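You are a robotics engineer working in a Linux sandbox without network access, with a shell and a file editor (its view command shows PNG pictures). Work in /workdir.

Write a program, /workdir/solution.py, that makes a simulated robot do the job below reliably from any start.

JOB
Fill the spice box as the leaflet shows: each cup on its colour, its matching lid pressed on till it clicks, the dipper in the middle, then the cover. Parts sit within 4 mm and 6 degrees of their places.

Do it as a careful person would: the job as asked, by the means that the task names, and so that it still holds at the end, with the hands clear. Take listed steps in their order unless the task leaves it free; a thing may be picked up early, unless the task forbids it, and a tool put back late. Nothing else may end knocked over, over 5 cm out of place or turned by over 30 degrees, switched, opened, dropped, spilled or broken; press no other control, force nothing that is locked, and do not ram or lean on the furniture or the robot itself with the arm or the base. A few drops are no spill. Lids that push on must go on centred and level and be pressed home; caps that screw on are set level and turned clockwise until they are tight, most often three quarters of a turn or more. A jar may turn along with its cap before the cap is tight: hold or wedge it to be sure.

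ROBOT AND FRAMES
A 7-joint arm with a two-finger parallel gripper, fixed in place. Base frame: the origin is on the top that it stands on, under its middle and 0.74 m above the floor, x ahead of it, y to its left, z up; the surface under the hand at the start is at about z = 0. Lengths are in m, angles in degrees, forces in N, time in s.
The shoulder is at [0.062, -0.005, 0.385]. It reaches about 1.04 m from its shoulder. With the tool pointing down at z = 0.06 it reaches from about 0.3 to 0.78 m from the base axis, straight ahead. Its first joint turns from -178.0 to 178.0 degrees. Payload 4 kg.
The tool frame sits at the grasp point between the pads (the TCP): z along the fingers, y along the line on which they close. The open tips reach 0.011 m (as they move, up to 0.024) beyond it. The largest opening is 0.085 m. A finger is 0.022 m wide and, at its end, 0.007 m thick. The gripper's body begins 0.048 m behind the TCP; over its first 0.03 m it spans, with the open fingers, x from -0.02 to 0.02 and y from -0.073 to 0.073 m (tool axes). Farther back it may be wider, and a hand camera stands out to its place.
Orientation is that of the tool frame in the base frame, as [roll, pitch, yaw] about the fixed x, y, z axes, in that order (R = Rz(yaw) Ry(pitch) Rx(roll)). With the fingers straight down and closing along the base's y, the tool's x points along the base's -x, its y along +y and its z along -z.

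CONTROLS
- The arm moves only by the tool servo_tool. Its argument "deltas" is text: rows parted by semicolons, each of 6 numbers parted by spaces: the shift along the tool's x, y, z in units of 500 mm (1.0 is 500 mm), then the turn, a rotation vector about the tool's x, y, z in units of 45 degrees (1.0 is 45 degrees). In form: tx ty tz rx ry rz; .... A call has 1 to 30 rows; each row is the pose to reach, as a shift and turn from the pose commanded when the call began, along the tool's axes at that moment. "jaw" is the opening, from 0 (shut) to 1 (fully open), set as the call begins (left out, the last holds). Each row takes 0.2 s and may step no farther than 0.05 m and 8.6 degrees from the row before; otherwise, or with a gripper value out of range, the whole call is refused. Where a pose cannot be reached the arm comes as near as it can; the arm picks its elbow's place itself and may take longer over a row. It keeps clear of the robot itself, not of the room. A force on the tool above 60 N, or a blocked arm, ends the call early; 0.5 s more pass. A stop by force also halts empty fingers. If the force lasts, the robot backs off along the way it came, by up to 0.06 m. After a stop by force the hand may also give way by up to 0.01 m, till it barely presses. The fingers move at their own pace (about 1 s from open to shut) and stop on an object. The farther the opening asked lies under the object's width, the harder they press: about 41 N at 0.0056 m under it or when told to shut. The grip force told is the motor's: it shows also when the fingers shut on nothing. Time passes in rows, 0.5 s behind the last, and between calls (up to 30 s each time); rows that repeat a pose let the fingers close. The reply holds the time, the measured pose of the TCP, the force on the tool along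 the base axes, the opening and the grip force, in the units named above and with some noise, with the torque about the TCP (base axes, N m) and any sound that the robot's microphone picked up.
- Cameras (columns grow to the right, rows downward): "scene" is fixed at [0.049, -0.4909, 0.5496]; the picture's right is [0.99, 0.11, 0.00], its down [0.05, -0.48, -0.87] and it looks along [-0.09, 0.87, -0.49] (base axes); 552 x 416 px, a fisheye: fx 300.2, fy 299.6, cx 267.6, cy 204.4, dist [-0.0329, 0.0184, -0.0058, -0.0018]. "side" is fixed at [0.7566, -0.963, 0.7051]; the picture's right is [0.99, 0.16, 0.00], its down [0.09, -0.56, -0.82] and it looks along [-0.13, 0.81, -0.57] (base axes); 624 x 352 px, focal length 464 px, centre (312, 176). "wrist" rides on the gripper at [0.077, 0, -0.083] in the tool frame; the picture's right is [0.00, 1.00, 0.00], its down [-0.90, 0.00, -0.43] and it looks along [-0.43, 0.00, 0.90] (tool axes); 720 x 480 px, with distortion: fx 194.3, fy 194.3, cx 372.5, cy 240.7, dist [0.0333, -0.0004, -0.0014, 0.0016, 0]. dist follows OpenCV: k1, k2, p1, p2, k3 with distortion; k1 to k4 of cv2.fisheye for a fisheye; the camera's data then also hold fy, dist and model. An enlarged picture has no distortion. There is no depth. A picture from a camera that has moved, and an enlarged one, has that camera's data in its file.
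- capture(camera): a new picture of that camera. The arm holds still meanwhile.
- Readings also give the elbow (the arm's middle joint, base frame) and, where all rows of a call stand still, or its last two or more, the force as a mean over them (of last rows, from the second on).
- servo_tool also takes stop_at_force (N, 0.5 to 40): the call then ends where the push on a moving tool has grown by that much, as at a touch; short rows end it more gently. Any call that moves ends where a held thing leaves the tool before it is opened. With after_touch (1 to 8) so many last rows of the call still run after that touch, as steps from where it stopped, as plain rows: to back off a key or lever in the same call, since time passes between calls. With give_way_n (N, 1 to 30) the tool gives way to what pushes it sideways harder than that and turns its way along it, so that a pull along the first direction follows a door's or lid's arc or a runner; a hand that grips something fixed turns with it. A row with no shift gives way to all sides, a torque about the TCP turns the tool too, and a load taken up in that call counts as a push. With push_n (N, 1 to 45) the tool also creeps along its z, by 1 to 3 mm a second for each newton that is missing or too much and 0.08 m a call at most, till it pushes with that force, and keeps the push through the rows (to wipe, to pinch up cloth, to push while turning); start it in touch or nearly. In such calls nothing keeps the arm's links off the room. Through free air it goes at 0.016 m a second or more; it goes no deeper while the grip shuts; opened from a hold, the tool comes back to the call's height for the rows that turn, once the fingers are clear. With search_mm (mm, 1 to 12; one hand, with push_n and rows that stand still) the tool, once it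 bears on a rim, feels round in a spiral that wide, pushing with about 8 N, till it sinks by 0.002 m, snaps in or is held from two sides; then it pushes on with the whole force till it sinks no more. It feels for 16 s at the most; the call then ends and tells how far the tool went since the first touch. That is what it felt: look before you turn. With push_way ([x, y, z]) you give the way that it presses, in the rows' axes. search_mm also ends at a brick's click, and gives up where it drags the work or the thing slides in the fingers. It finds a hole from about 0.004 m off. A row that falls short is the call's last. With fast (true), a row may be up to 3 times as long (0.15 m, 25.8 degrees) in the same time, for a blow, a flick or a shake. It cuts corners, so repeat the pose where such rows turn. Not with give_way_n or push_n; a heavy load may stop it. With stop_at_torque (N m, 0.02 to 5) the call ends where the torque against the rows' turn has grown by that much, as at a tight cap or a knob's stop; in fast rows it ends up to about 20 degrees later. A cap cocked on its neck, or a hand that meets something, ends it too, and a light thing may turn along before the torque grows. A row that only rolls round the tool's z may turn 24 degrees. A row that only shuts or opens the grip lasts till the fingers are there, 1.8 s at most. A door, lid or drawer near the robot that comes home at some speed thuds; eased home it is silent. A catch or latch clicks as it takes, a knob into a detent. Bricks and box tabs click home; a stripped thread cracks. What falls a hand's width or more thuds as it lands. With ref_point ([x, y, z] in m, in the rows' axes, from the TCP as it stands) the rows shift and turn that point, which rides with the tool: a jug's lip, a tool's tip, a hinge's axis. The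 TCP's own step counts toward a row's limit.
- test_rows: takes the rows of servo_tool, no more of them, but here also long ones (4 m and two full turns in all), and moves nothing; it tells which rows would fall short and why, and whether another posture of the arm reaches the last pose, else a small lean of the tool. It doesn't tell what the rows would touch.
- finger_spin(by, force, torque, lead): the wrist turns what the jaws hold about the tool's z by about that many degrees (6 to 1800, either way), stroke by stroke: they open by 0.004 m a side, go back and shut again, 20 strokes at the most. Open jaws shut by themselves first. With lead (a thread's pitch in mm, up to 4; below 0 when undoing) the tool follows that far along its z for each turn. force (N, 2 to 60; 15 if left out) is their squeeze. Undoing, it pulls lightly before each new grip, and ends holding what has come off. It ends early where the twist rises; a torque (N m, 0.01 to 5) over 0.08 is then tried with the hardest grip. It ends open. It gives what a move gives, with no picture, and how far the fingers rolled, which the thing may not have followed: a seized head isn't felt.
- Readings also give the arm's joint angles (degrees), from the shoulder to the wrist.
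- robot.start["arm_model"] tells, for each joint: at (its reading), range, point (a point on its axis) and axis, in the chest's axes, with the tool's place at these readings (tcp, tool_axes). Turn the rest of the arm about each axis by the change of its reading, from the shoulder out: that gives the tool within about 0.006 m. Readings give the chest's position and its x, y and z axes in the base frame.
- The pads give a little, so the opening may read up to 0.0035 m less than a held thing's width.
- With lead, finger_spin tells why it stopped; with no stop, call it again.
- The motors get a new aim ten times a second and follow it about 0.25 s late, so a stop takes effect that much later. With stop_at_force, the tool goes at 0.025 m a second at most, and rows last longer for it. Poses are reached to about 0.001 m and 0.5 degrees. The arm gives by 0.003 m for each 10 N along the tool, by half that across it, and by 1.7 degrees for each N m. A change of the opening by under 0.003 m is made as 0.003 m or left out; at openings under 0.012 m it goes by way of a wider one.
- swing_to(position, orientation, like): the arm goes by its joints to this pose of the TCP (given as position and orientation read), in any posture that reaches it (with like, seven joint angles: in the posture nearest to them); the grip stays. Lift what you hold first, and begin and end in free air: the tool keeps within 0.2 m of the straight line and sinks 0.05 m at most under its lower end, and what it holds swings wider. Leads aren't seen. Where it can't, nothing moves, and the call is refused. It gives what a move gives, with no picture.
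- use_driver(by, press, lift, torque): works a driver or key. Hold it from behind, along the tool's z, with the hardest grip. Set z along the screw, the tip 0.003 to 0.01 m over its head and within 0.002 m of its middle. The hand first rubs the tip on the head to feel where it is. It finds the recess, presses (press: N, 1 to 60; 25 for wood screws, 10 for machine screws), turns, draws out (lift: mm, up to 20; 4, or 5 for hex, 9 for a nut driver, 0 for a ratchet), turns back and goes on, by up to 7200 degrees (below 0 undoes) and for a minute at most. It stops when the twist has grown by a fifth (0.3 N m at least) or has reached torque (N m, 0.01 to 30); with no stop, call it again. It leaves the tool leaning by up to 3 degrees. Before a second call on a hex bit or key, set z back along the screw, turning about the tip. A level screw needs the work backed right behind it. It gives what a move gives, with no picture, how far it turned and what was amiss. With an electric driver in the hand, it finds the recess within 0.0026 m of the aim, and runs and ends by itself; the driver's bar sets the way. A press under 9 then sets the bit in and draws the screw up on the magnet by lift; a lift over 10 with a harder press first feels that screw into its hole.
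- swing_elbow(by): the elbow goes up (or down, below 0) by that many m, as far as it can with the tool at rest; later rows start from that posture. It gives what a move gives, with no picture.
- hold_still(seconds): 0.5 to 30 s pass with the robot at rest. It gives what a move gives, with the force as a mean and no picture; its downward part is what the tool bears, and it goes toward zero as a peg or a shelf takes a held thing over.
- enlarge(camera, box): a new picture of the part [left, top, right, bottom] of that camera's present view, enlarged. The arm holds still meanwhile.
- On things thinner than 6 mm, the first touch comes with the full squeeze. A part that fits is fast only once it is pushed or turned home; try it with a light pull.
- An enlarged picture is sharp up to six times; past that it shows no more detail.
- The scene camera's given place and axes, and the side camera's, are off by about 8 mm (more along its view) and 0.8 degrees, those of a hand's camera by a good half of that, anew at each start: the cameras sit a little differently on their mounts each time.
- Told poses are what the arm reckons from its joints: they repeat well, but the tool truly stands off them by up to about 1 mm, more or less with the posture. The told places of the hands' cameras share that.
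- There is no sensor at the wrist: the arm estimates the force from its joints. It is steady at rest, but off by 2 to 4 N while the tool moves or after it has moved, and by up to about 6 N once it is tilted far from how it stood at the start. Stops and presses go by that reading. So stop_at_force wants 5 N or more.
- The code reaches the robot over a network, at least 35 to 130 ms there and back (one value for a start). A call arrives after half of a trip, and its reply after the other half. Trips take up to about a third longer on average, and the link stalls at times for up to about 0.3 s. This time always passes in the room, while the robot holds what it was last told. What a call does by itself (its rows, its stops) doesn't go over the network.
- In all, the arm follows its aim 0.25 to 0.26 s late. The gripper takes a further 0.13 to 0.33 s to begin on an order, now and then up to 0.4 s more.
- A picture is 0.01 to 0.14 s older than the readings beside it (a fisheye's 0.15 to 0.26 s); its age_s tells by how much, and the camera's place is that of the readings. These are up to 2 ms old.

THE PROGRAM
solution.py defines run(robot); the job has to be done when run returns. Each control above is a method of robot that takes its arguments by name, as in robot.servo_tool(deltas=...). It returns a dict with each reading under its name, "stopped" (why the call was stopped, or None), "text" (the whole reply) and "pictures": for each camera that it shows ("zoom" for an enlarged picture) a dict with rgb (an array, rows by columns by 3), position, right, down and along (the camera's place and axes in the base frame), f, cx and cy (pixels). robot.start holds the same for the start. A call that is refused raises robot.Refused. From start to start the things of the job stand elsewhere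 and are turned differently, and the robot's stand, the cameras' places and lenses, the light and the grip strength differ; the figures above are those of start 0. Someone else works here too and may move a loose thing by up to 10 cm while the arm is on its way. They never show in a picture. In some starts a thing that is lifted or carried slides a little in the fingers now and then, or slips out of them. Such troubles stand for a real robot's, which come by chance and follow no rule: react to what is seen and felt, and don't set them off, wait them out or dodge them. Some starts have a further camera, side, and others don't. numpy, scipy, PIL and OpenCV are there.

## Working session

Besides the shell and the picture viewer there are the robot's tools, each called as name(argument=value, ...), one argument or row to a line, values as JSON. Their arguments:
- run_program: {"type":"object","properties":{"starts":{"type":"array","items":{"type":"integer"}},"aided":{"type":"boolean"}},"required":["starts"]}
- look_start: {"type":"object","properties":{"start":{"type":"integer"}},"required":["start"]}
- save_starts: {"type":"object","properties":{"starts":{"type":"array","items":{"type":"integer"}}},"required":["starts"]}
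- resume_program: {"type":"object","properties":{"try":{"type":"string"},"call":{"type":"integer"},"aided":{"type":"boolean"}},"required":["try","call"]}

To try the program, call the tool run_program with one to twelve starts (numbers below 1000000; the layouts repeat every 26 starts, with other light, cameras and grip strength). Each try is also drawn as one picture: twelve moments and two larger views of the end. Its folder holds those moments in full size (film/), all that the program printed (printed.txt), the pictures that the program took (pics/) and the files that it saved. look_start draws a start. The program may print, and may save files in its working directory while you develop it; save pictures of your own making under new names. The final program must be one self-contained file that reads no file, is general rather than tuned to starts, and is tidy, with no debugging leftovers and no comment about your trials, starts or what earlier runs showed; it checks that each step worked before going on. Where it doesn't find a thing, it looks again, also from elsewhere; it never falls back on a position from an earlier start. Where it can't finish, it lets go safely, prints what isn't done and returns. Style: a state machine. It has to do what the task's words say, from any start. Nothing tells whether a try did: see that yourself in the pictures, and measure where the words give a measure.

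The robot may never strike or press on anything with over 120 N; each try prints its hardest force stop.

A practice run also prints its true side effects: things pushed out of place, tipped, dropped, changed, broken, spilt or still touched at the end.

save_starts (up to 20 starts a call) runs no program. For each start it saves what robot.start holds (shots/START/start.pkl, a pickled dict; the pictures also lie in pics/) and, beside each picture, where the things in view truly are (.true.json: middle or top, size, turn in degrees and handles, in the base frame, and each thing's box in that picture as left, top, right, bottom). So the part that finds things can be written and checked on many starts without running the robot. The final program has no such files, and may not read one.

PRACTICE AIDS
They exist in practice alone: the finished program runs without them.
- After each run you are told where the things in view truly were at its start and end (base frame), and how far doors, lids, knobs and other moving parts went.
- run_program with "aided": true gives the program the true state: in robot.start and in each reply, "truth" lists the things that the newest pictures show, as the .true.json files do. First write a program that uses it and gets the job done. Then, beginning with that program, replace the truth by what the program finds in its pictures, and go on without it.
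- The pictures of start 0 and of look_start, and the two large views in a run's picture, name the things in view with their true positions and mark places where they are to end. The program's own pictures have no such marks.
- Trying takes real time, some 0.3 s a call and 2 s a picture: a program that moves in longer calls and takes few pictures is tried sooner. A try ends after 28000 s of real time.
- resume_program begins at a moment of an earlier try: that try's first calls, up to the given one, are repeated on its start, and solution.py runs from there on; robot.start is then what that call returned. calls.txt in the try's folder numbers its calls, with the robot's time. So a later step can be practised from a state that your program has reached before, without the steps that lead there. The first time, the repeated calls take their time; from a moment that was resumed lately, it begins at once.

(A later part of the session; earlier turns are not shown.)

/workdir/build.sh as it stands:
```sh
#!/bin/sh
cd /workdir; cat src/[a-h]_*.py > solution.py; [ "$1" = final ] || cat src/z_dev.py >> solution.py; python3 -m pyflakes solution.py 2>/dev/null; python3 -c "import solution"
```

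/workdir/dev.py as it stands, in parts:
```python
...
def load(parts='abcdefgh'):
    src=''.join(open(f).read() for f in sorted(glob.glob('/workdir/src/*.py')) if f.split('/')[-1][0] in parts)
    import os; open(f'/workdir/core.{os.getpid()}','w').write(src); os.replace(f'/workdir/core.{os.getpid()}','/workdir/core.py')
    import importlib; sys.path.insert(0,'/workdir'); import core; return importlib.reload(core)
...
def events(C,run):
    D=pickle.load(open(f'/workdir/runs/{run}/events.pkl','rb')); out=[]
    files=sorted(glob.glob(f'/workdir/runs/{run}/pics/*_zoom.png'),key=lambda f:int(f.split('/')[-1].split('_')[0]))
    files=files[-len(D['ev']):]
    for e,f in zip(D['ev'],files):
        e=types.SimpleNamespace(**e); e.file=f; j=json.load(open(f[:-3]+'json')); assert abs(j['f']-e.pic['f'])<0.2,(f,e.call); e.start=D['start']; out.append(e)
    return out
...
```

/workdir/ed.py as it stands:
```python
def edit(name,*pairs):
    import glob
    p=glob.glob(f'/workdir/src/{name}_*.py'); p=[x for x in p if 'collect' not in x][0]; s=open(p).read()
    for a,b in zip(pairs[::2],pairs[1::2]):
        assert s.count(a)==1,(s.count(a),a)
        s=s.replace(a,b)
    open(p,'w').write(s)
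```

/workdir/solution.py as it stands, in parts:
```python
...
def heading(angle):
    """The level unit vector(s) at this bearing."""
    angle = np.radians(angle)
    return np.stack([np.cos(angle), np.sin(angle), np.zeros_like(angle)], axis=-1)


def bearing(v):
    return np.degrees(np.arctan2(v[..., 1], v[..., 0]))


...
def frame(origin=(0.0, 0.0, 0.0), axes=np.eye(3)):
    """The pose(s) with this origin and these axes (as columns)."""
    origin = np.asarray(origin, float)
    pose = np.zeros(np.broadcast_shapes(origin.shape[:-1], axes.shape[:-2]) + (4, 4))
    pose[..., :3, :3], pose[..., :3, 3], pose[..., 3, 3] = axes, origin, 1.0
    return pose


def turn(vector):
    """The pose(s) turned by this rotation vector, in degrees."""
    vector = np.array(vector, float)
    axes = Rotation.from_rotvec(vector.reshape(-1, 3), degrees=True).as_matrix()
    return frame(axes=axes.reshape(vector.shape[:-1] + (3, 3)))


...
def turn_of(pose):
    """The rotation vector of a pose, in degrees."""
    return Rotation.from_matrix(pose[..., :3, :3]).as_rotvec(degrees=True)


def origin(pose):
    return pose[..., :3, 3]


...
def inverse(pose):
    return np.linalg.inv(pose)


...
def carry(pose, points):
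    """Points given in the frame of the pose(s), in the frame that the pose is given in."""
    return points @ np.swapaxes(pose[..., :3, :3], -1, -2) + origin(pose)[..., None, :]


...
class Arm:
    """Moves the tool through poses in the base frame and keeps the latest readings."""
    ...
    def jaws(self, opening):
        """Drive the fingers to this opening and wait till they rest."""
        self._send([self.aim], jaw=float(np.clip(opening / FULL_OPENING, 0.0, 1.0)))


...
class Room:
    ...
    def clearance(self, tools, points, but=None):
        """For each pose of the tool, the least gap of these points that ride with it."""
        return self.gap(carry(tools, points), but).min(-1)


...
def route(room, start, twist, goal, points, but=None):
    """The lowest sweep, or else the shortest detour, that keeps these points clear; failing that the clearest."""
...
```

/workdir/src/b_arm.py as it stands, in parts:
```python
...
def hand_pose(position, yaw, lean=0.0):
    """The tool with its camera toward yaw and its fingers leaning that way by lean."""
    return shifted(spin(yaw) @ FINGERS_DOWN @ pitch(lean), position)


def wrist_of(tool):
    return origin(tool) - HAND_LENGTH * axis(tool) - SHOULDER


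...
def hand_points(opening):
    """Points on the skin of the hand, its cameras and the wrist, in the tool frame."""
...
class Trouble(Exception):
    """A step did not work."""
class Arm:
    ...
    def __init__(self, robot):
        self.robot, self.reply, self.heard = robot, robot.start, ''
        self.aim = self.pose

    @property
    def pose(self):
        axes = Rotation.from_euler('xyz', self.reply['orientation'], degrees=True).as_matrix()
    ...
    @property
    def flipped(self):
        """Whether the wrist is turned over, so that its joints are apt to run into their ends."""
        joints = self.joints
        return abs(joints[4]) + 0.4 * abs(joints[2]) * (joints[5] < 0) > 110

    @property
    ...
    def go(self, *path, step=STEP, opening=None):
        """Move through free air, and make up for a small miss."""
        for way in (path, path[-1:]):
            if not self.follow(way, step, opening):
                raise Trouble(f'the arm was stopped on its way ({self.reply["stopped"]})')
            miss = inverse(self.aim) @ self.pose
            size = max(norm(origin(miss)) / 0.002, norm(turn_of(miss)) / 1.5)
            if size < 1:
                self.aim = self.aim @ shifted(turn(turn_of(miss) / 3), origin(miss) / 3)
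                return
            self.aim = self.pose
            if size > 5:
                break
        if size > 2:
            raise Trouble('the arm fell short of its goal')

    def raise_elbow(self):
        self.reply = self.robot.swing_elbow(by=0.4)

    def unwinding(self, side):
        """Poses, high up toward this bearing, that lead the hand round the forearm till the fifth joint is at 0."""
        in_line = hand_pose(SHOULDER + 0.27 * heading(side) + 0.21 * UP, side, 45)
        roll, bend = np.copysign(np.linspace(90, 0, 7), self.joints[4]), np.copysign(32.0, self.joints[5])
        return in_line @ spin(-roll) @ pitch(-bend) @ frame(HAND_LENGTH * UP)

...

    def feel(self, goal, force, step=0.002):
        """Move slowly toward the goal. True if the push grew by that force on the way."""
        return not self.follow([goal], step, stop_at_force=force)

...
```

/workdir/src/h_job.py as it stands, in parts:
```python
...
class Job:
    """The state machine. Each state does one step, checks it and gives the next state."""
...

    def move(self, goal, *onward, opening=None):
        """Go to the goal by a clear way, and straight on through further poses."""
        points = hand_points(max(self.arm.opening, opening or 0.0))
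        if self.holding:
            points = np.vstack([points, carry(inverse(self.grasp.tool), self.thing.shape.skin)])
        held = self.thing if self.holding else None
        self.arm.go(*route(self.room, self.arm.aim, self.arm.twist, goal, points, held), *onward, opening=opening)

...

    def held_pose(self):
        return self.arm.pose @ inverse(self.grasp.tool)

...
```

```bash
cd /workdir; cat src/[a-b]_*.py > solution.py; cat >> solution.py <<'E'
def run(robot):
    import pickle
    arm=Arm(robot); np.set_printoptions(precision=2,suppress=True)
    M=pickle.load(open('/workdir/runs/028_start45/events.pkl','rb'))['start']['arm_model']
    def fk(j):
        T=frame(robot.start['chest position'])
        for a,p,ax,at in zip(j,M['point'],M['axis'],M['at']): T=T@frame(p)@turn(np.array(ax)*(a-at))@frame(-np.array(p))
        return T@frame(M['tcp'],np.array(M['tool_axes']).T)
    j=np.array(arm.joints); print('fk',origin(inverse(arm.pose)@fk(j)),turn_of(inverse(arm.pose)@fk(j)))
    def attempt(name,like):
        pose=fk(like)
        kw=dict(position=[float(x) for x in origin(pose)],orientation=[float(x) for x in Rotation.from_matrix(pose[:3,:3]).as_euler('xyz',degrees=True)],like=[float(x) for x in like])
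        try: r=robot.swing_to(**kw)
        except robot.Refused as e: print(name,'REFUSED'); return False
        arm.reply=r; arm.aim=arm.pose; print(name,'OK',(np.array(r['joint angles'])-like).round(),r['clock']); return True
    plain=np.array([67,15,0,110,0,30,0.])
    for hold in (1,0):
        j=np.array(arm.joints)
        attempt('tiny',j+[2,0,0,0,0,0,0])
        for k in range(1,7):
            if not attempt(f'step{k}',j+(plain-j)*k/6): break
        else:
            for k in range(5,-1,-1): attempt(f'back{k}',j+(plain-j)*k/6)
        if hold: arm.jaws(0.085); print('dropped')
    attempt('whole',plain)
E
```

```text
(no output)
```

resume_program(
  try="028_start45",
  call=135,
)

```text
start 45: the program ran to its end; ended at 418 s after 28 calls; force stops 0; side effects: none; picture: runs/031_start45/film.png
truly, at the start (base frame, m): spice box middle [0.302, 0.283, 0.024], turned -90.0 degrees; chilli cup middle [0.347, 0.64, 0.033], turned -168.0 degrees; turmeric cup middle [0.302, 0.453, 0.033], turned 90.0 degrees; pepper cup middle [0.394, 0.453, 0.033], turned 90.0 degrees; cardamom cup middle [0.436, 0.744, 0.033], turned -70.0 degrees; salt cup middle [0.394, 0.54, 0.033], turned 90.0 degrees; brass dipper middle [0.284, 0.632, 0.042], turned 31.0 degrees; spice box cover middle [0.302, 0.028, 0.062], turned 90.0 degrees; red knobbed lid middle [0.21, 0.54, 0.025], turned 90.0 degrees; yellow knobbed lid middle [0.288, 0.792, 0.013], turned -10.0 degrees; black knobbed lid middle [0.148, 0.642, 0.021], turned -66.0 degrees; green knobbed lid middle [0.302, 0.54, 0.025], turned 90.0 degrees; white knobbed lid middle [0.148, 0.34, 0.021], turned 169.0 degrees; spice box leaflet middle [0.579, 0.367, 0.133], turned -89.0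 degrees; pale work board middle [0.302, 0.328, 0.006], turned -90.0 degrees
truly, at the end (base frame, m): spice box middle [0.302, 0.283, 0.024], turned -90.0 degrees; chilli cup middle [0.364, 0.283, 0.045], turned -98.0 degrees; turmeric cup middle [0.322, 0.225, 0.045], turned 58.0 degrees; pepper cup middle [0.394, 0.453, 0.033], turned 90.0 degrees; cardamom cup middle [0.436, 0.744, 0.033], turned -70.0 degrees; salt cup middle [0.229, 0.405, 0.033], turned 22.0 degrees; brass dipper middle [0.284, 0.632, 0.042], turned 31.0 degrees; spice box cover middle [0.302, 0.028, 0.062], turned 90.0 degrees; red knobbed lid middle [0.21, 0.54, 0.025], turned 90.0 degrees; yellow knobbed lid middle [0.288, 0.792, 0.013], turned -10.0 degrees; black knobbed lid middle [0.148, 0.642, 0.021], turned -66.0 degrees; green knobbed lid middle [0.302, 0.54, 0.025], turned 90.0 degrees; white knobbed lid middle [0.148, 0.34, 0.021], turned 169.0 degrees; pale work board middle [0.302, 0.328, 0.006], turned -90.0 degrees; spice box leaflet middle [0.579, 0.367, 0.133], turned -89.0 degrees
truly, parts that move: light switch rocker turns from -7 (shut) to 7 (open) degrees: 7 at the start, 7 to 7 on the way, 7 at the end
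fk [ 0. -0. -0.] [-0.01 -0.04 -0.08]
tiny OK [ 1.  1.  0.  0.  1. -1. -1.] 366.1
step1 OK [-0. -1.  1.  0. -0.  2. -0.] 367.7
step2 OK [-0.  0. -0. -0. -2. -0.  2.] 369.5
step3 OK [-1.  0. -1.  0. -4. -0.  5.] 371.4
step4 OK [-0.  0. -1.  0.  1. -0. -1.] 373.1
step5 OK [-2.  0. -3.  0.  2. -0. -2.] 374.9
step6 OK [-0.  0. -0. -0.  0.  0. -0.] 376.8
back5 OK [ 0. -0.  0.  0. -1. -0.  1.] 378.5
back4 OK [-1.  0. -1.  0.  0. -0. -0.] 380.3
back3 OK [-0. -0. -0. -0.  5.  0. -5.] 382.0
back2 OK [-0.  0. -0.  0. -1. -0.  0.] 383.8
back1 OK [-1. -0.  0.  0. -1.  1.  1.] 385.6
back0 OK [-1. -0. -0.  0.  0.  0. -0.] 387.4
dropped
tiny OK [ 1.  0.  0.  0.  1. -1. -1.] 390.0
step1 OK [-0. -1.  0. -0. -1.  0.  1.] 391.6
step2 OK [-0.  0. -0. -0. -3.  0.  3.] 393.4
step3 OK [-0.  0. -0.  0. -2. -0.  2.] 395.3
step4 OK [-1.  0. -1.  0.  0. -0.  0.] 397.0
step5 OK [-2.  0. -2. -0.  2.  0. -2.] 398.8
step6 OK [-2.  0. -2.  0.  1. -0. -1.] 400.5
back5 OK [-0.  0. -0.  0.  0. -0. -0.] 402.2
back4 OK [ 0. -0.  0. -0.  2.  0. -2.] 404.0
back3 OK [-2.  1. -2.  0.  5. -0. -5.] 405.7
back2 OK [ 0. -0.  0. -0.  1.  0. -1.] 407.5
back1 OK [-0. -1.  0.  0. -1.  1.  1.] 409.3
back0 OK [-1. -0. -0.  0.  1.  1. -1.] 411.1
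whole OK [-1.  0. -1.  0.  1.  0. -1.] 417.5
```

```bash
cd /workdir; cat > p4.py <<'E'
from ed import edit
import re
s=open('src/b_arm.py').read()
a=s.index('    def unwinding'); b=s.index('    def feel(')
s=s[:a]+'''    def tools_at(self, postures):
        """The tool's poses with the joints at these angles."""
        model, links = self.robot.start['arm_model'], frame(self.reply['chest position'])
        changes = np.vstack([self.joints, postures]) - model['at']
        for change, point, way in zip(changes.T, np.array(model['point']), model['axis']):
            links = links @ frame(point) @ turn(np.outer(change, way)) @ frame(-point)
        return links[1:] @ inverse(links[0]) @ self.pose

    def way_to_plain(self, lift):
        """Postures, in small steps, that lead to the plain one after the shoulder has lifted by that much."""
        stations = np.array([self.joints, self.joints, [bearing(wrist_of(self.pose)), 10, 0, 105, 0, 45, 0]])
        stations[1, 1] -= lift
        return np.vstack([np.linspace(a, b, 2 + int(np.abs(b - a).max() / 12))[1:]
                          for a, b in zip(stations, stations[1:])])

    def take(self, postures):
        """Go by the joints through these postures."""
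        for joints, tool in zip(postures, self.tools_at(postures)):
            orientation = Rotation.from_matrix(tool[:3, :3]).as_euler('xyz', degrees=True).tolist()
            self.reply = self.robot.swing_to(position=origin(tool).tolist(), orientation=orientation,
                                             like=joints.tolist())
            self.aim, self.fell_short = self.pose, False
            if self.reply['stopped']:
                raise Trouble(f'the arm was stopped on its way ({self.reply["stopped"]})')

'''+s[b:]
open('src/b_arm.py','w').write(s)
edit('b','''    def flipped(self):
        """Whether the wrist is turned over, so that its joints are apt to run into their ends."""
        joints = self.joints
        return abs(joints[4]) + 0.4 * abs(joints[2]) * (joints[5] < 0) > 110
''','''    def cramped(self):
        """Whether the joints have run into their ends, or are apt to because the wrist has flipped over."""
        joints = self.joints
        return self.fell_short or abs(joints[4]) + 0.4 * abs(joints[2]) * (joints[5] < 0) > 110
''','''        self.aim = self.pose

    @property
    def pose''','''        self.aim, self.fell_short = self.pose, False

    @property
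    def pose''','''        if size > 2:
''','''        if size > 2:
            self.fell_short = True
''')
s=open('src/h_job.py').read()
a=s.index('    def move(self'); b=s.index('    def held_pose')
s=s[:a]+'''    def bulk(self, opening=None):
        """Points on the hand and on what it holds, in the tool frame; and the held thing, if any."""
        points = hand_points(max(self.arm.opening, opening or 0.0))
        if not self.holding:
            return points, None
        return np.vstack([points, carry(inverse(self.grasp.tool), self.thing.shape.skin)]), self.thing

    def move(self, goal, *onward, opening=None):
        """Go to the goal by a clear way, and straight on through further poses."""
        way = route(self.room, self.arm.aim, self.arm.twist, goal, *self.bulk(opening))
        self.arm.go(*way, *onward, opening=opening)

    def straighten(self):
        """Bring the arm back to its plain posture if it is cramped or the elbow has sunk aside."""
        arm = self.arm
        if arm.cramped:
            ways = [arm.way_to_plain(lift) for lift in (20, 10, 40, 0)]
            gaps = [self.room.clearance(arm.tools_at(way), *self.bulk()).min() for way in ways]
            if max(gaps) > 0.02:
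                arm.take(ways[np.argmax(gaps)])
        if abs(arm.joints[2]) > 40:
            arm.raise_elbow()

'''+s[b:]
open('src/h_job.py','w').write(s)
E
python3 p4.py; cat src/[a-h]_*.py > solution.py; cat >> solution.py <<'E'
def run(robot):
    import pickle
    np.set_printoptions(precision=2,suppress=True)
    D=pickle.load(open('/workdir/runs/028_start45/events.pkl','rb')); e=D['ev'][-1]; own=robot.start
    class R:
        Refused=robot.Refused; start=D['start']
        def __getattr__(s,k): return getattr(robot,k)
    job=Job(R()); arm=job.arm; arm.reply=own; arm.aim=arm.pose
    for t in [job.room.box,job.room.board,job.room.leaflet]+job.room.parts: t.pose,t.placed=e['poses'][t.name]
    J=lambda:[round(x) for x in arm.joints]
    def fix(tag):
        a=J(); f=arm.cramped
        try: job.straighten(); print(tag,a,f,'->',J(),arm.cramped)
        except Exception as x: print(tag,a,f,'TROUBLE',x,J()); 
    fix('start')
    rnd=np.random.default_rng(1)
    for k in range(10):
        side=rnd.uniform(20,90); sg=(-1)**k
        try:
            j=np.array(arm.joints); g=np.array([side,rnd.uniform(15,30),rnd.uniform(-40,40),rnd.uniform(85,110),sg*rnd.uniform(115,170),-rnd.uniform(20,70),-sg*rnd.uniform(60,170)])
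            m=g.copy(); m[5]=5
            arm.take(np.linspace(j,m,7)[1:]); arm.take(np.linspace(m,g,4)[1:])
            job.move(hand_pose(rnd.uniform(.35,.55)*heading(side+rnd.uniform(-25,25))+[0.06,0,rnd.uniform(.16,.2)],side+rnd.uniform(-70,70),rnd.uniform(-40,40)))
        except (Trouble,robot.Refused) as x: print('  setup',x)
        fix(k)
        if arm.cramped: fix('again')
E
```

```text
(no output)
```

resume_program(
  try="028_start45",
  call=135,
)

```text
start 45: the program ran to its end; ended at 679 s after 172 calls; force stops 3, the hardest at 63 N; side effects: sb cup salt is still touched; picture: runs/032_start45/film.png
truly, at the start (base frame, m): spice box middle [0.302, 0.283, 0.024], turned -90.0 degrees; chilli cup middle [0.347, 0.64, 0.033], turned -168.0 degrees; turmeric cup middle [0.302, 0.453, 0.033], turned 90.0 degrees; pepper cup middle [0.394, 0.453, 0.033], turned 90.0 degrees; cardamom cup middle [0.436, 0.744, 0.033], turned -70.0 degrees; salt cup middle [0.394, 0.54, 0.033], turned 90.0 degrees; brass dipper middle [0.284, 0.632, 0.042], turned 31.0 degrees; spice box cover middle [0.302, 0.028, 0.062], turned 90.0 degrees; red knobbed lid middle [0.21, 0.54, 0.025], turned 90.0 degrees; yellow knobbed lid middle [0.288, 0.792, 0.013], turned -10.0 degrees; black knobbed lid middle [0.148, 0.642, 0.021], turned -66.0 degrees; green knobbed lid middle [0.302, 0.54, 0.025], turned 90.0 degrees; white knobbed lid middle [0.148, 0.34, 0.021], turned 169.0 degrees; spice box leaflet middle [0.579, 0.367, 0.133], turned -89.0 degrees; pale work board middle [0.302, 0.328, 0.006], turned -90.0 degrees
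truly, at the end (base frame, m): spice box middle [0.302, 0.283, 0.024], turned -90.0 degrees; chilli cup middle [0.364, 0.283, 0.045], turned -98.0 degrees; turmeric cup middle [0.322, 0.225, 0.045], turned 58.0 degrees; pepper cup middle [0.394, 0.453, 0.033], turned 90.0 degrees; cardamom cup middle [0.436, 0.744, 0.033], turned -70.0 degrees; salt cup middle [0.669, 0.406, 0.616], turned 127.0 degrees; brass dipper middle [0.284, 0.632, 0.042], turned 31.0 degrees; spice box cover middle [0.302, 0.028, 0.062], turned 90.0 degrees; red knobbed lid middle [0.21, 0.54, 0.025], turned 90.0 degrees; yellow knobbed lid middle [0.288, 0.792, 0.013], turned -10.0 degrees; black knobbed lid middle [0.148, 0.642, 0.021], turned -66.0 degrees; green knobbed lid middle [0.302, 0.54, 0.025], turned 90.0 degrees; white knobbed lid middle [0.148, 0.34, 0.021], turned 169.0 degrees; light switch rocker middle [0.684, 0.62, 0.553], turned to 7.0 degrees (shut -7.0, open 7.0); brass lamp leaflet middle [0.585, 0.552, 0.953], turned -90.0 degrees
truly, parts that move: light switch rocker turns from -7 (shut) to 7 (open) degrees: 7 at the start, 7 to 7 on the way, 7 at the end
start [-27, 18, -110, 118, -112, -24, 29] True -> [64, 10, -3, 105, 1, 45, -1] False
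0 [70, 36, 19, 111, 156, -35, -123] True -> [56, 10, -2, 105, 0, 45, -1] False
1 [50, 39, -24, 143, -42, -46, 18] False -> [50, 39, -24, 143, -42, -46, 18] False
2 [45, 43, -58, 142, 132, 34, -110] True TROUBLE it found no way there; nothing moved [74, 13, -16, 114, 34, 43, -28]
  setup the arm was stopped on its way (the force on the tool passed its limit at 63 N (the readings are from after the stop); the commanded pose is now the measured one)
3 [31, 20, -3, 90, -140, 6, 114] True -> [31, 20, -3, 90, -140, 6, 114] True
again [31, 20, -3, 90, -140, 6, 114] True -> [31, 20, -3, 90, -140, 6, 114] True
4 [79, 61, 44, 70, 156, -82, -137] True -> [57, 10, -2, 105, 0, 45, 0] False
  setup the arm was stopped on its way (the force on the tool passed its limit at 62 N (the readings are from after the stop); the commanded pose is now the measured one)
5 [34, 24, 25, 110, -115, 23, 53] True -> [34, 24, 25, 110, -115, 23, 53] True
again [34, 24, 25, 110, -115, 23, 53] True -> [34, 24, 25, 110, -115, 23, 53] True
6 [70, 49, 34, 82, 157, -58, -92] True -> [48, 10, -3, 105, 1, 45, -1] False
7 [60, 63, -49, 81, -136, -93, 169] True TROUBLE it found no way there; nothing moved [77, 19, -14, 99, -33, 8, 42]
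  setup it found no way there; nothing moved
8 [76, 18, -13, 93, 146, 6, -96] True TROUBLE it found no way there; nothing moved [76, 18, -13, 93, 146, 6, -96]
again [76, 18, -13, 93, 146, 6, -96] True TROUBLE it found no way there; nothing moved [76, 18, -13, 93, 146, 6, -96]
  setup the arm was stopped on its way (the force on the tool passed its limit at 62 N (the readings are from after the stop); the commanded pose is now the measured one)
9 [25, 17, -9, 90, -145, 5, 136] True -> [25, 17, -9, 90, -145, 5, 136] True
again [25, 17, -9, 90, -145, 5, 136] True -> [25, 17, -9, 90, -145, 5, 136] True
```

```bash
cd /workdir; cat > p5.py <<'E'
from ed import edit
edit('b','''        """Go by the joints through these postures."""''','''        """Go by the joints through these postures, leaving out any that the arm refuses."""''',
'''            self.reply = self.robot.swing_to(position=origin(tool).tolist(), orientation=orientation,
                                             like=joints.tolist())
            self.aim, self.fell_short = self.pose, False
            if self.reply['stopped']:
                raise Trouble(f'the arm was stopped on its way ({self.reply["stopped"]})')
''','''            with suppress(self.robot.Refused):
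                self.reply = self.robot.swing_to(position=origin(tool).tolist(), orientation=orientation,
                                                 like=joints.tolist())
                self.aim, self.fell_short = self.pose, False
                if self.reply['stopped']:
                    raise Trouble(f'the arm was stopped on its way ({self.reply["stopped"]})')
''')
edit('h','for lift in (20, 10, 40, 0)]','for lift in (0, 10, 20, 40)]')
E
grep -q "leaving out any" src/b_arm.py || python3 p5.py; cat resume.txt only.txt; ./build.sh; sed -n '/def cramped/,/def feel(/p' src/b_arm.py
```

```text
('024_start45',117,{})
white cup    def cramped(self):
        """Whether the joints have run into their ends, or are apt to because the wrist has flipped over."""
        joints = self.joints
        return self.fell_short or abs(joints[4]) + 0.4 * abs(joints[2]) * (joints[5] < 0) > 110

    @property
    def twist(self):
        """The twist of the hand; near half a turn, the wrist joints tell which way round it got there."""
        twist, joints = twist_of(self.aim), self.joints
        if abs(twist) > 135 and twist * (joints[6] + joints[4] * np.cos(np.radians(joints[5]))) < 0:
            twist -= np.sign(twist) * 360
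        return twist

    def _send(self, poses, **options):
        steps = inverse(self.aim) @ np.array(poses)
        rows = np.hstack([origin(steps) / 0.5, turn_of(steps) / 45.0])
        deltas = '; '.join(' '.join(f'{value:.6f}' for value in row) for row in rows)
        self.reply = self.robot.servo_tool(deltas=deltas, **options)
        self.heard += ' '.join(line for line in self.reply['text'].splitlines() if line.startswith('heard'))
        self.aim = self.pose if self.reply['stopped'] else poses[-1]
        return not self.reply['stopped']

    def follow(self, path, step=STEP, opening=None, **options):
        """Go through these poses on straight lines, a step a row. False if the move was stopped."""
        poses, last = [], self.aim
        for goal in path:
            way = inverse(last) @ goal
            count = int(max(norm(origin(way)) / step, norm(turn_of(way)) / self.TURN)) + 1
            poses += [last @ shifted(turn(part * turn_of(way)), part * origin(way))
                      for part in np.arange(1, count + 1) / count]
            last = goal
        poses.append(last)
        if opening is not None:
            options['jaw'] = float(min(opening / FULL_OPENING, 1.0))
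        calls = np.array_split(np.array(poses), (len(poses) - 1) // self.ROWS + 1)
        return all(self._send(rows, **options) for rows in calls)

    def go(self, *path, step=STEP, opening=None):
        """Move through free air, and make up for a small miss."""
        for way in (path, path[-1:]):
            if not self.follow(way, step, opening):
                raise Trouble(f'the arm was stopped on its way ({self.reply["stopped"]})')
            miss = inverse(self.aim) @ self.pose
            size = max(norm(origin(miss)) / 0.002, norm(turn_of(miss)) / 1.5)
            if size < 1:
                self.aim = self.aim @ shifted(turn(turn_of(miss) / 3), origin(miss) / 3)
                return
            self.aim = self.pose
            if size > 5:
                break
        if size > 2:
            self.fell_short = True
            raise Trouble('the arm fell short of its goal')

    def raise_elbow(self):
        self.reply = self.robot.swing_elbow(by=0.4)

    def tools_at(self, postures):
        """The tool's poses with the joints at these angles."""
        model, links = self.robot.start['arm_model'], frame(self.reply['chest position'])
        changes = np.vstack([self.joints, postures]) - model['at']
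        for change, point, way in zip(changes.T, np.array(model['point']), model['axis']):
            links = links @ frame(point) @ turn(np.outer(change, way)) @ frame(-point)
        return links[1:] @ inverse(links[0]) @ self.pose

    def way_to_plain(self, lift):
        """Postures, in small steps, that lead to the plain one after the shoulder has lifted by that much."""
        stations = np.array([self.joints, self.joints, [bearing(wrist_of(self.pose)), 10, 0, 105, 0, 45, 0]])
        stations[1, 1] -= lift
        return np.vstack([np.linspace(a, b, 2 + int(np.abs(b - a).max() / 12))[1:]
                          for a, b in zip(stations, stations[1:])])

    def take(self, postures):
        """Go by the joints through these postures, leaving out any that the arm refuses."""
        for joints, tool in zip(postures, self.tools_at(postures)):
            orientation = Rotation.from_matrix(tool[:3, :3]).as_euler('xyz', degrees=True).tolist()
            with suppress(self.robot.Refused):
                self.reply = self.robot.swing_to(position=origin(tool).tolist(), orientation=orientation,
                                                 like=joints.tolist())
                self.aim, self.fell_short = self.pose, False
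                if self.reply['stopped']:
                    raise Trouble(f'the arm was stopped on its way ({self.reply["stopped"]})')

    def feel(self, goal, force, step=0.002):
```

resume_program(
  try="024_start45",
  call=117,
  aided=true,
)

```text
start 45: the program ran to its end; ended at 340 s after 11 calls; force stops 0; side effects: none; picture: runs/033_start45/film.png
truly, at the start (base frame, m): spice box middle [0.302, 0.283, 0.024], turned -90.0 degrees; chilli cup middle [0.347, 0.64, 0.033], turned -168.0 degrees; turmeric cup middle [0.302, 0.453, 0.033], turned 90.0 degrees; pepper cup middle [0.394, 0.453, 0.033], turned 90.0 degrees; cardamom cup middle [0.436, 0.744, 0.033], turned -70.0 degrees; salt cup middle [0.394, 0.54, 0.033], turned 90.0 degrees; brass dipper middle [0.284, 0.632, 0.042], turned 31.0 degrees; spice box cover middle [0.302, 0.028, 0.062], turned 90.0 degrees; red knobbed lid middle [0.21, 0.54, 0.025], turned 90.0 degrees; yellow knobbed lid middle [0.288, 0.792, 0.013], turned -10.0 degrees; black knobbed lid middle [0.148, 0.642, 0.021], turned -66.0 degrees; green knobbed lid middle [0.302, 0.54, 0.025], turned 90.0 degrees; white knobbed lid middle [0.148, 0.34, 0.021], turned 169.0 degrees; spice box leaflet middle [0.579, 0.367, 0.133], turned -89.0 degrees; pale work board middle [0.302, 0.328, 0.006], turned -90.0 degrees
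truly, at the end (base frame, m): spice box middle [0.302, 0.283, 0.024], turned -90.0 degrees; chilli cup middle [0.364, 0.283, 0.045], turned -98.0 degrees; turmeric cup middle [0.322, 0.225, 0.045], turned 58.0 degrees; pepper cup middle [0.394, 0.453, 0.033], turned 90.0 degrees; cardamom cup middle [0.436, 0.744, 0.033], turned -70.0 degrees; salt cup middle [0.305, 0.434, 0.037], turned 102.0 degrees; brass dipper middle [0.284, 0.632, 0.042], turned 31.0 degrees; spice box cover middle [0.302, 0.028, 0.062], turned 90.0 degrees; red knobbed lid middle [0.21, 0.54, 0.025], turned 90.0 degrees; yellow knobbed lid middle [0.288, 0.792, 0.013], turned -10.0 degrees; black knobbed lid middle [0.148, 0.642, 0.021], turned -66.0 degrees; green knobbed lid middle [0.302, 0.54, 0.025], turned 90.0 degrees; white knobbed lid middle [0.148, 0.34, 0.021], turned 169.0 degrees; pale work board middle [0.302, 0.328, 0.006], turned -90.0 degrees; spice box leaflet middle [0.579, 0.367, 0.133], turned -89.0 degrees
truly, parts that move: light switch rocker turns from -7 (shut) to 7 (open) degrees: 7 at the start, 7 to 7 on the way, 7 at the end
Traceback (most recent call last):
  File "solution.py", line 2075, in run
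    try: job.run()
         ~~~~~~~^^
  File "solution.py", line 1576, in run
    state = state()
  File "solution.py", line 2047, in f
    if name in('approach','check','seek'): log('     ',miss(job.thing),'' if name!='check' else 'goal %s y%.1f'%(origin(job.goal)*1000,bearing(job.goal[:3,0])))
                                                                                                                 ~~~~~~^^^^^^^^^^
  File "solution.py", line 83, in origin
    return pose[..., :3, 3]
           ~~~~^^^^^^^^^^^^
TypeError: 'NoneType' object is not subscriptable

real 67s calls 11 pics 6 elbow 0.65 mem 405
```

```bash
cd /workdir; ls; cat runs/033_start45/log.txt | tail -40; cat src/z_dev.py
```

```text
__pycache__
br.sh
build.sh
cal.pkl
cases.pkl
chk.py
core.py
data
dev.py
drops_off.txt
dset.py
e1.py
e2.py
ed.py
geo0.py
lay.py
lay.txt
lay2.py
lib0.py
m1.py
m2.py
m3.py
m4.npy
mk_test.py
mont.py
o1.txt
o2.txt
only.txt
p1.py
p2.py
p3.py
p4.py
p5.py
pics
r1.pkl
r2.pkl
resume.txt
runs
shots
sk.py
slid.py
solution.py
solution_020.py
src
src_012
src_018
src_020
src_024
start0
stuck.pkl
t1.py
t10.py
t11.py
t12.py
t13.py
t14.py
t15.py
t16.py
t17.py
t18.py
t19.py
t2.py
t20.py
t21.py
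t22.py
t23.py
t24.py
t25.py
t26.py
t27.py
t28.py
t29.py
t3.py
t30.py
t31.py
t32.py
t33.py
t34.py
t35.py
t36.py
t37.py
t38.py
t39.py
t4.py
t40.py
t41.py
t42.py
t43.out
t43.py
t44.py
t45.py
t46.py
t47.py
t48.py
t49.py
t5.py
t50.py
t51.py
t52.py
t53.py
t54.py
t55.py
t56.py
t57.py
t58.py
t59.py
t6.py
t60.py
t61.py
t62.py
t63.py
t7.py
t8.py
t9.py
tl.py
tumbled.pkl
u1.py
updown.pkl
updown_poses.pkl
v
      unplaced ['yellow cup']
#7 50s t=331 CHOOSE_PART [white cup]
#7 50s t=331 APPROACH [yellow cup]
      plan_grasp w50+6 lean 12 pick twist 37 lean [-0.3 -4.9  0. ]
        J#8  [63.2, 29.5, 27.9, 126.6, -30.9, 31.2, -45.8] elbow 0.75 twist -34
      examine 1 [321.  224.4  24. ] t0.0 y0 share 0.68
      yellow cup [321.  224.4  24. ] t0.0 ERR [-1.  -0.6  0. ] t0 y58.0 
#9 61s t=337 APPROACH [yellow cup]
        J#10  [59.7, 24.5, 18.1, 133.4, -15.2, 20.6, -18.5] elbow 0.77 twist -77
      yellow cup [321.  224.4  24. ] t0.0 ERR [-1.  -0.6  0. ] t0 y58.0 
#11 67s t=340 CHECK [yellow cup]
      examine 1 [321.4 224.5  24. ] t0.0 y0 share 0.68
Traceback (most recent call last):
  File "solution.py", line 2075, in run
    try: job.run()
         ~~~~~~~^^
  File "solution.py", line 1576, in run
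    state = state()
  File "solution.py", line 2047, in f
    if name in('approach','check','seek'): log('     ',miss(job.thing),'' if name!='check' else 'goal %s y%.1f'%(origin(job.goal)*1000,bearing(job.goal[:3,0])))
                                                                                                                 ~~~~~~^^^^^^^^^^
  File "solution.py", line 83, in origin
    return pose[..., :3, 3]
           ~~~~^^^^^^^^^^^^
TypeError: 'NoneType' object is not subscriptable

PRINT Traceback (most recent call last):
  File "solution.py", line 2075, in run
    try: job.run()
         ~~~~~~~^^
  File "solution.py", line 1576, in run
    state = state()
  File "solution.py", line 2047, in f
    if name in('approach','check','seek'): log('     ',miss(job.thing),'' if name!='check' else 'goal %s y%.1f'%(origin(job.goal)*1000,bearing(job.goal[:3,0])))
                                                                                                                 ~~~~~~^^^^^^^^^^
  File "solution.py", line 83, in origin
    return pose[..., :3, 3]
           ~~~~^^^^^^^^^^^^
TypeError: 'NoneType' object is not subscriptable



# ---- development wrapper ----
import pickle, time, traceback, copy, resource, builtins
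_NAMES={'yellow cup':'turmeric cup','red cup':'chilli cup','white cup':'salt cup','green cup':'cardamom cup','black cup':'pepper cup','dipper':'brass dipper','cover':'spice box cover','box':'spice box',**{f'{c} lid':f'{c} knobbed lid' for c in('yellow','red','white','green','black')}}
def run(robot):
    np.set_printoptions(precision=1,suppress=True,legacy='1.25',linewidth=200)
    G=globals(); LOG=open('log.txt','w',buffering=1); EV=[]; T={}; t0=time.time(); n=[0]; cur=['start']
    def log(*a): builtins.print(*a,file=LOG)
    def snap(): 
        return dict(state=cur[0],thing=job.thing.name,call=n[0],opening=job.arm.opening,error=inverse(job.eye.told_mount)@job.eye.mount,cal=job.eye.calibrated,
            poses={t.name:(None if t.pose is None else t.pose.copy(),t.placed) for t in [job.room.box,job.room.board,job.room.leaflet]+job.room.parts},
            grasp=job.grasp and (job.grasp.tool.copy(),job.grasp.width),goal=job.goal,holding=job.holding,aim=job.arm.aim.copy(),tool=job.arm.pose,truth=dict(T))
    class R:
        Refused=robot.Refused; start=robot.start
        def __getattr__(s,k):
            def f(**kw):
                z=getattr(robot,k)(**kw); n[0]+=1
                for t in z.get('truth') or []: T[t['name']]=dict(t,call=n[0])
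                if k=='enlarge': EV.append(dict(snap(),pic={a:b for a,b in z['pictures']['zoom'].items() if a!='rgb'}))
                else:
                    ex=[l for l in z['text'].splitlines() if l.startswith('heard')]+([z['stopped'][:70]] if z['stopped'] else [])
                    if 'search_mm' in kw: ex.append(' | '.join(l for l in z['text'].splitlines() if 'search' in l or 'feel' in l or 'felt' in l or 'touch' in l))
                    if ex or 'stop_at_force' in kw or cur[0] in('grip','release'): log('      #%d'%n[0],(np.array(z['position'])*1000),'F',z['force'],'op %.1f'%(z['opening']*1000),z['grasp_force'],kw.get('stop_at_force',''),*ex)
                    if JOINTS or 'short' in z['text']: log('        J#%d'%n[0],k if k!='servo_tool' else '',z['joint angles'],'elbow %.2f'%z['elbow'][2],'twist %.0f'%twist_of(job.arm.aim),*[l[:200] for l in z['text'].splitlines() if 'short' in l or 'reach' in l])
                    low[0]=min(low[0],z['elbow'][2])
                return z
            return f
    low=[1.]
    if RESUME: D=pickle.load(open(f'/workdir/runs/{RESUME[0]}/events.pkl','rb')); R.start=D['start']
    job=Job(R())
    def miss(t):
        if t.pose is None: return t.name+' NONE'
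        s='%s %s t%.1f'%(t.name,origin(t.pose)*1000,tilt(t.pose))+('' if t.shape.round else ' y%.1f'%bearing(t.pose[:3,0]))
        tr=T.get(_NAMES.get(t.name))
        if tr and tr['call']>=n[0]-1: s+=' ERR %s t%s y%s'%((origin(t.pose)+axis(t.pose)*max(x[2] for x in t.shape.solids)/2-tr['centre'])*1000,tr['tilt'],tr['yaw'])
        return s
    def spy(name,show):
        fn=G[name]
        def f(*a,**k):
            r=fn(*a,**k); log('     ',name,show(r,a)); return r
        G[name]=f
    sh=lambda r,a:'None' if r[0] is None else '%s t%.1f y%.0f share %.2f'%(origin(r[0])*1000,tilt(r[0]),bearing(r[0][:3,0]),r[1])
    for k in('find_box','find_cover','find_board','find_leaflet','find_filled_box'): spy(k,sh)
    spy('find_held',lambda r,a:sh(r,a)+' slid %s turn %s'%((lambda d:(origin(d)*1000,turn_of(d)))(inverse(a[2].tool)@r[0]@a[1].tool)))
    spy('calibrate',lambda r,a:'%s %s %s'%(origin(r)*1000,origin(a[0].mount)*1000,turn_of(inverse(a[0].told_mount)@a[0].mount).round(2).tolist()))
    spy('plan_grasp',lambda r,a:r and 'w%.0f+%.0f lean %.0f pick twist %.0f lean %s'%(r.width*1000,r.play*1000,angle_between(axis(r.tool),-UP),twist_of(a[1].pose@r.tool),yaw_and_lean(a[1].pose@r.tool)[1]))
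    spy('plan_landing',lambda r,a:'%s t%.0f stopover %s twist %.0f'%(origin(r[0])*1000,tilt(r[0]),r[1],twist_of(r[0]@a[2].tool)))
    spy('rummage',lambda r,a:'leads %s'%[(origin(p)*1000).round().tolist() for p in r])
    spy('confirm',lambda r,a:'%s truth %s'%(r if r is None else '%s t%.0f'%(origin(r)*1000,tilt(r)),[(t['centre'],t['tilt'],n[0]-t['call']) for t in [T.get(_NAMES[a[1].name])] if t]))
    ex=G['examine']
    def examine(*a,**k):
        r=ex(*a,**k)
        if cur[0] in('approach','check','inspect'): log('      examine',len(a[2]),sh(r,a))
        return r
    G['examine']=examine; ft=G['polish']
    def fit(shape,*a,**k):
        r=ft(shape,*a,**k)
        if cur[0] in('align','inspect','check') and len(a)==3 and len(a[0])>30 and (shape is BOX or cur[0]=='align'): log('      fit',sh(r,a))
        return r
    G['polish']=fit
    def wrap_state(name):
        fn=getattr(job,name)
        def f():
            cur[0]=name; log('#%d %.0fs t=%.0f %s [%s]'%(n[0],time.time()-t0,job.arm.reply['clock'],name.upper(),job.thing.name))
            try: r=fn()
            except Exception as e:
                log('   !!',repr(e)); raise
            if name=='list_parts' and ONLY: job.room.parts.sort(key=lambda t:t.name not in ONLY)
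            if name=='check' and ONLY and all(t.placed for t in job.room.parts if t.name in ONLY): return job.finish
            if name in('list_parts',): [log('     ',miss(t)) for t in job.room.parts]
            if name=='inspect': log('      unplaced',[t.name for t in job.room.parts if not t.placed and t.pose is not None and job.room.is_over_box(t)])
            if name in('approach','check','seek'): log('     ',miss(job.thing),'' if name!='check' else 'goal %s y%.1f'%(origin(job.goal)*1000,bearing(job.goal[:3,0])))
            if name=='set_down': log('      short %.1f lateral %s'%((job.held_pose()[2,3]-job.goal[2,3])*1000,origin(job.held_pose()-job.goal)[:2]*1000))
            if name=='press': log('      short %.1f'%((job.held_pose()[2,3]-job.goal[2,3])*1000))
            return r
        setattr(job,name,f)
    for k in STATES: wrap_state(k)
    import random
    G['print']=lambda *a:(log('PRINT',*a),builtins.print(*a) if not DROP or 'Not done' in a[0] or 'Error' in a[0] or 'filled' in a[0] else 0)
    if DROP:
        rnd=random.Random(str(robot.start['joint angles'])+str(DROP)); dropped=set(); mv=job.move
        def move(goal,*on,**k):
            if cur[0]=='carry_over' and job.thing.name not in dropped and not job.stopover:
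                dropped.add(job.thing.name)
                if rnd.random()<DROP.get(job.thing.name.split()[-1],0):
                    pts=np.vstack([hand_points(job.arm.opening),carry(inverse(job.grasp.tool),job.thing.shape.skin)])
                    path=route(job.room,job.arm.aim,job.arm.twist,goal,pts,job.thing); i=max(1,min(len(path)-1,int(len(path)*rnd.uniform(*DROP['span']))))
                    job.arm.follow(path[:i]); job.arm.follow(path[i:i+3],opening=job.grasp.width+0.02); job.thing.tries-=1
                    log('DROP',job.thing.name,i,len(path)); raise Trouble('forced drop')
            return mv(goal,*on,**k)
        job.move=move
    if RESUME:
        e=next(e for e in D['ev'] if e['call']==RESUME[1]); job.arm.reply=robot.start; job.arm.aim=job.arm.pose
        job.eye.mount=job.eye.told_mount@e['error']; job.eye.calibrated=True; job.in_doubt=True
        for t in [job.room.box,job.room.board,job.room.leaflet]+job.room.parts:
            t.pose,t.placed=e['poses'][t.name]; t.clicked=t.placed and t.shape is LID
            if t.pose is None:
                sh_=job.eye.enlarge(WHOLE_VIEW); c=origin(sh_.pose); t.lost_at=c+0.35*(sh_.tool[:3,:3]@unit(axis(job.eye.mount)+UP)); t.tries=1
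        job.survey=job.choose_part
    try: job.run()
    except Exception: log(traceback.format_exc()); print(traceback.format_exc()[-900:])
    finally:
        builtins.print('real %.0fs calls %d pics %d elbow %.2f mem %d'%(time.time()-t0,n[0],len(EV),low[0],resource.getrusage(0).ru_maxrss/1024))
        start=dict(R.start); start['pictures']={'wrist':start['pictures']['wrist']}
        pickle.dump(dict(start=start,ev=EV,end=snap()),open('events.pkl','wb'))
import os
ONLY=open('/workdir/only.txt').read().split(',') if os.path.exists('/workdir/only.txt') else None; JOINTS=True
RESUME=eval(open('/workdir/resume.txt').read()) if os.path.exists('/workdir/resume.txt') else None
DROP=eval(open('/workdir/drops.txt').read()) if os.path.exists('/workdir/drops.txt') else None
STATES='survey list_parts choose_part inspect put_aside approach grip carry_over align set_down press release check recover seek seek_box finish give_up'.split()
```

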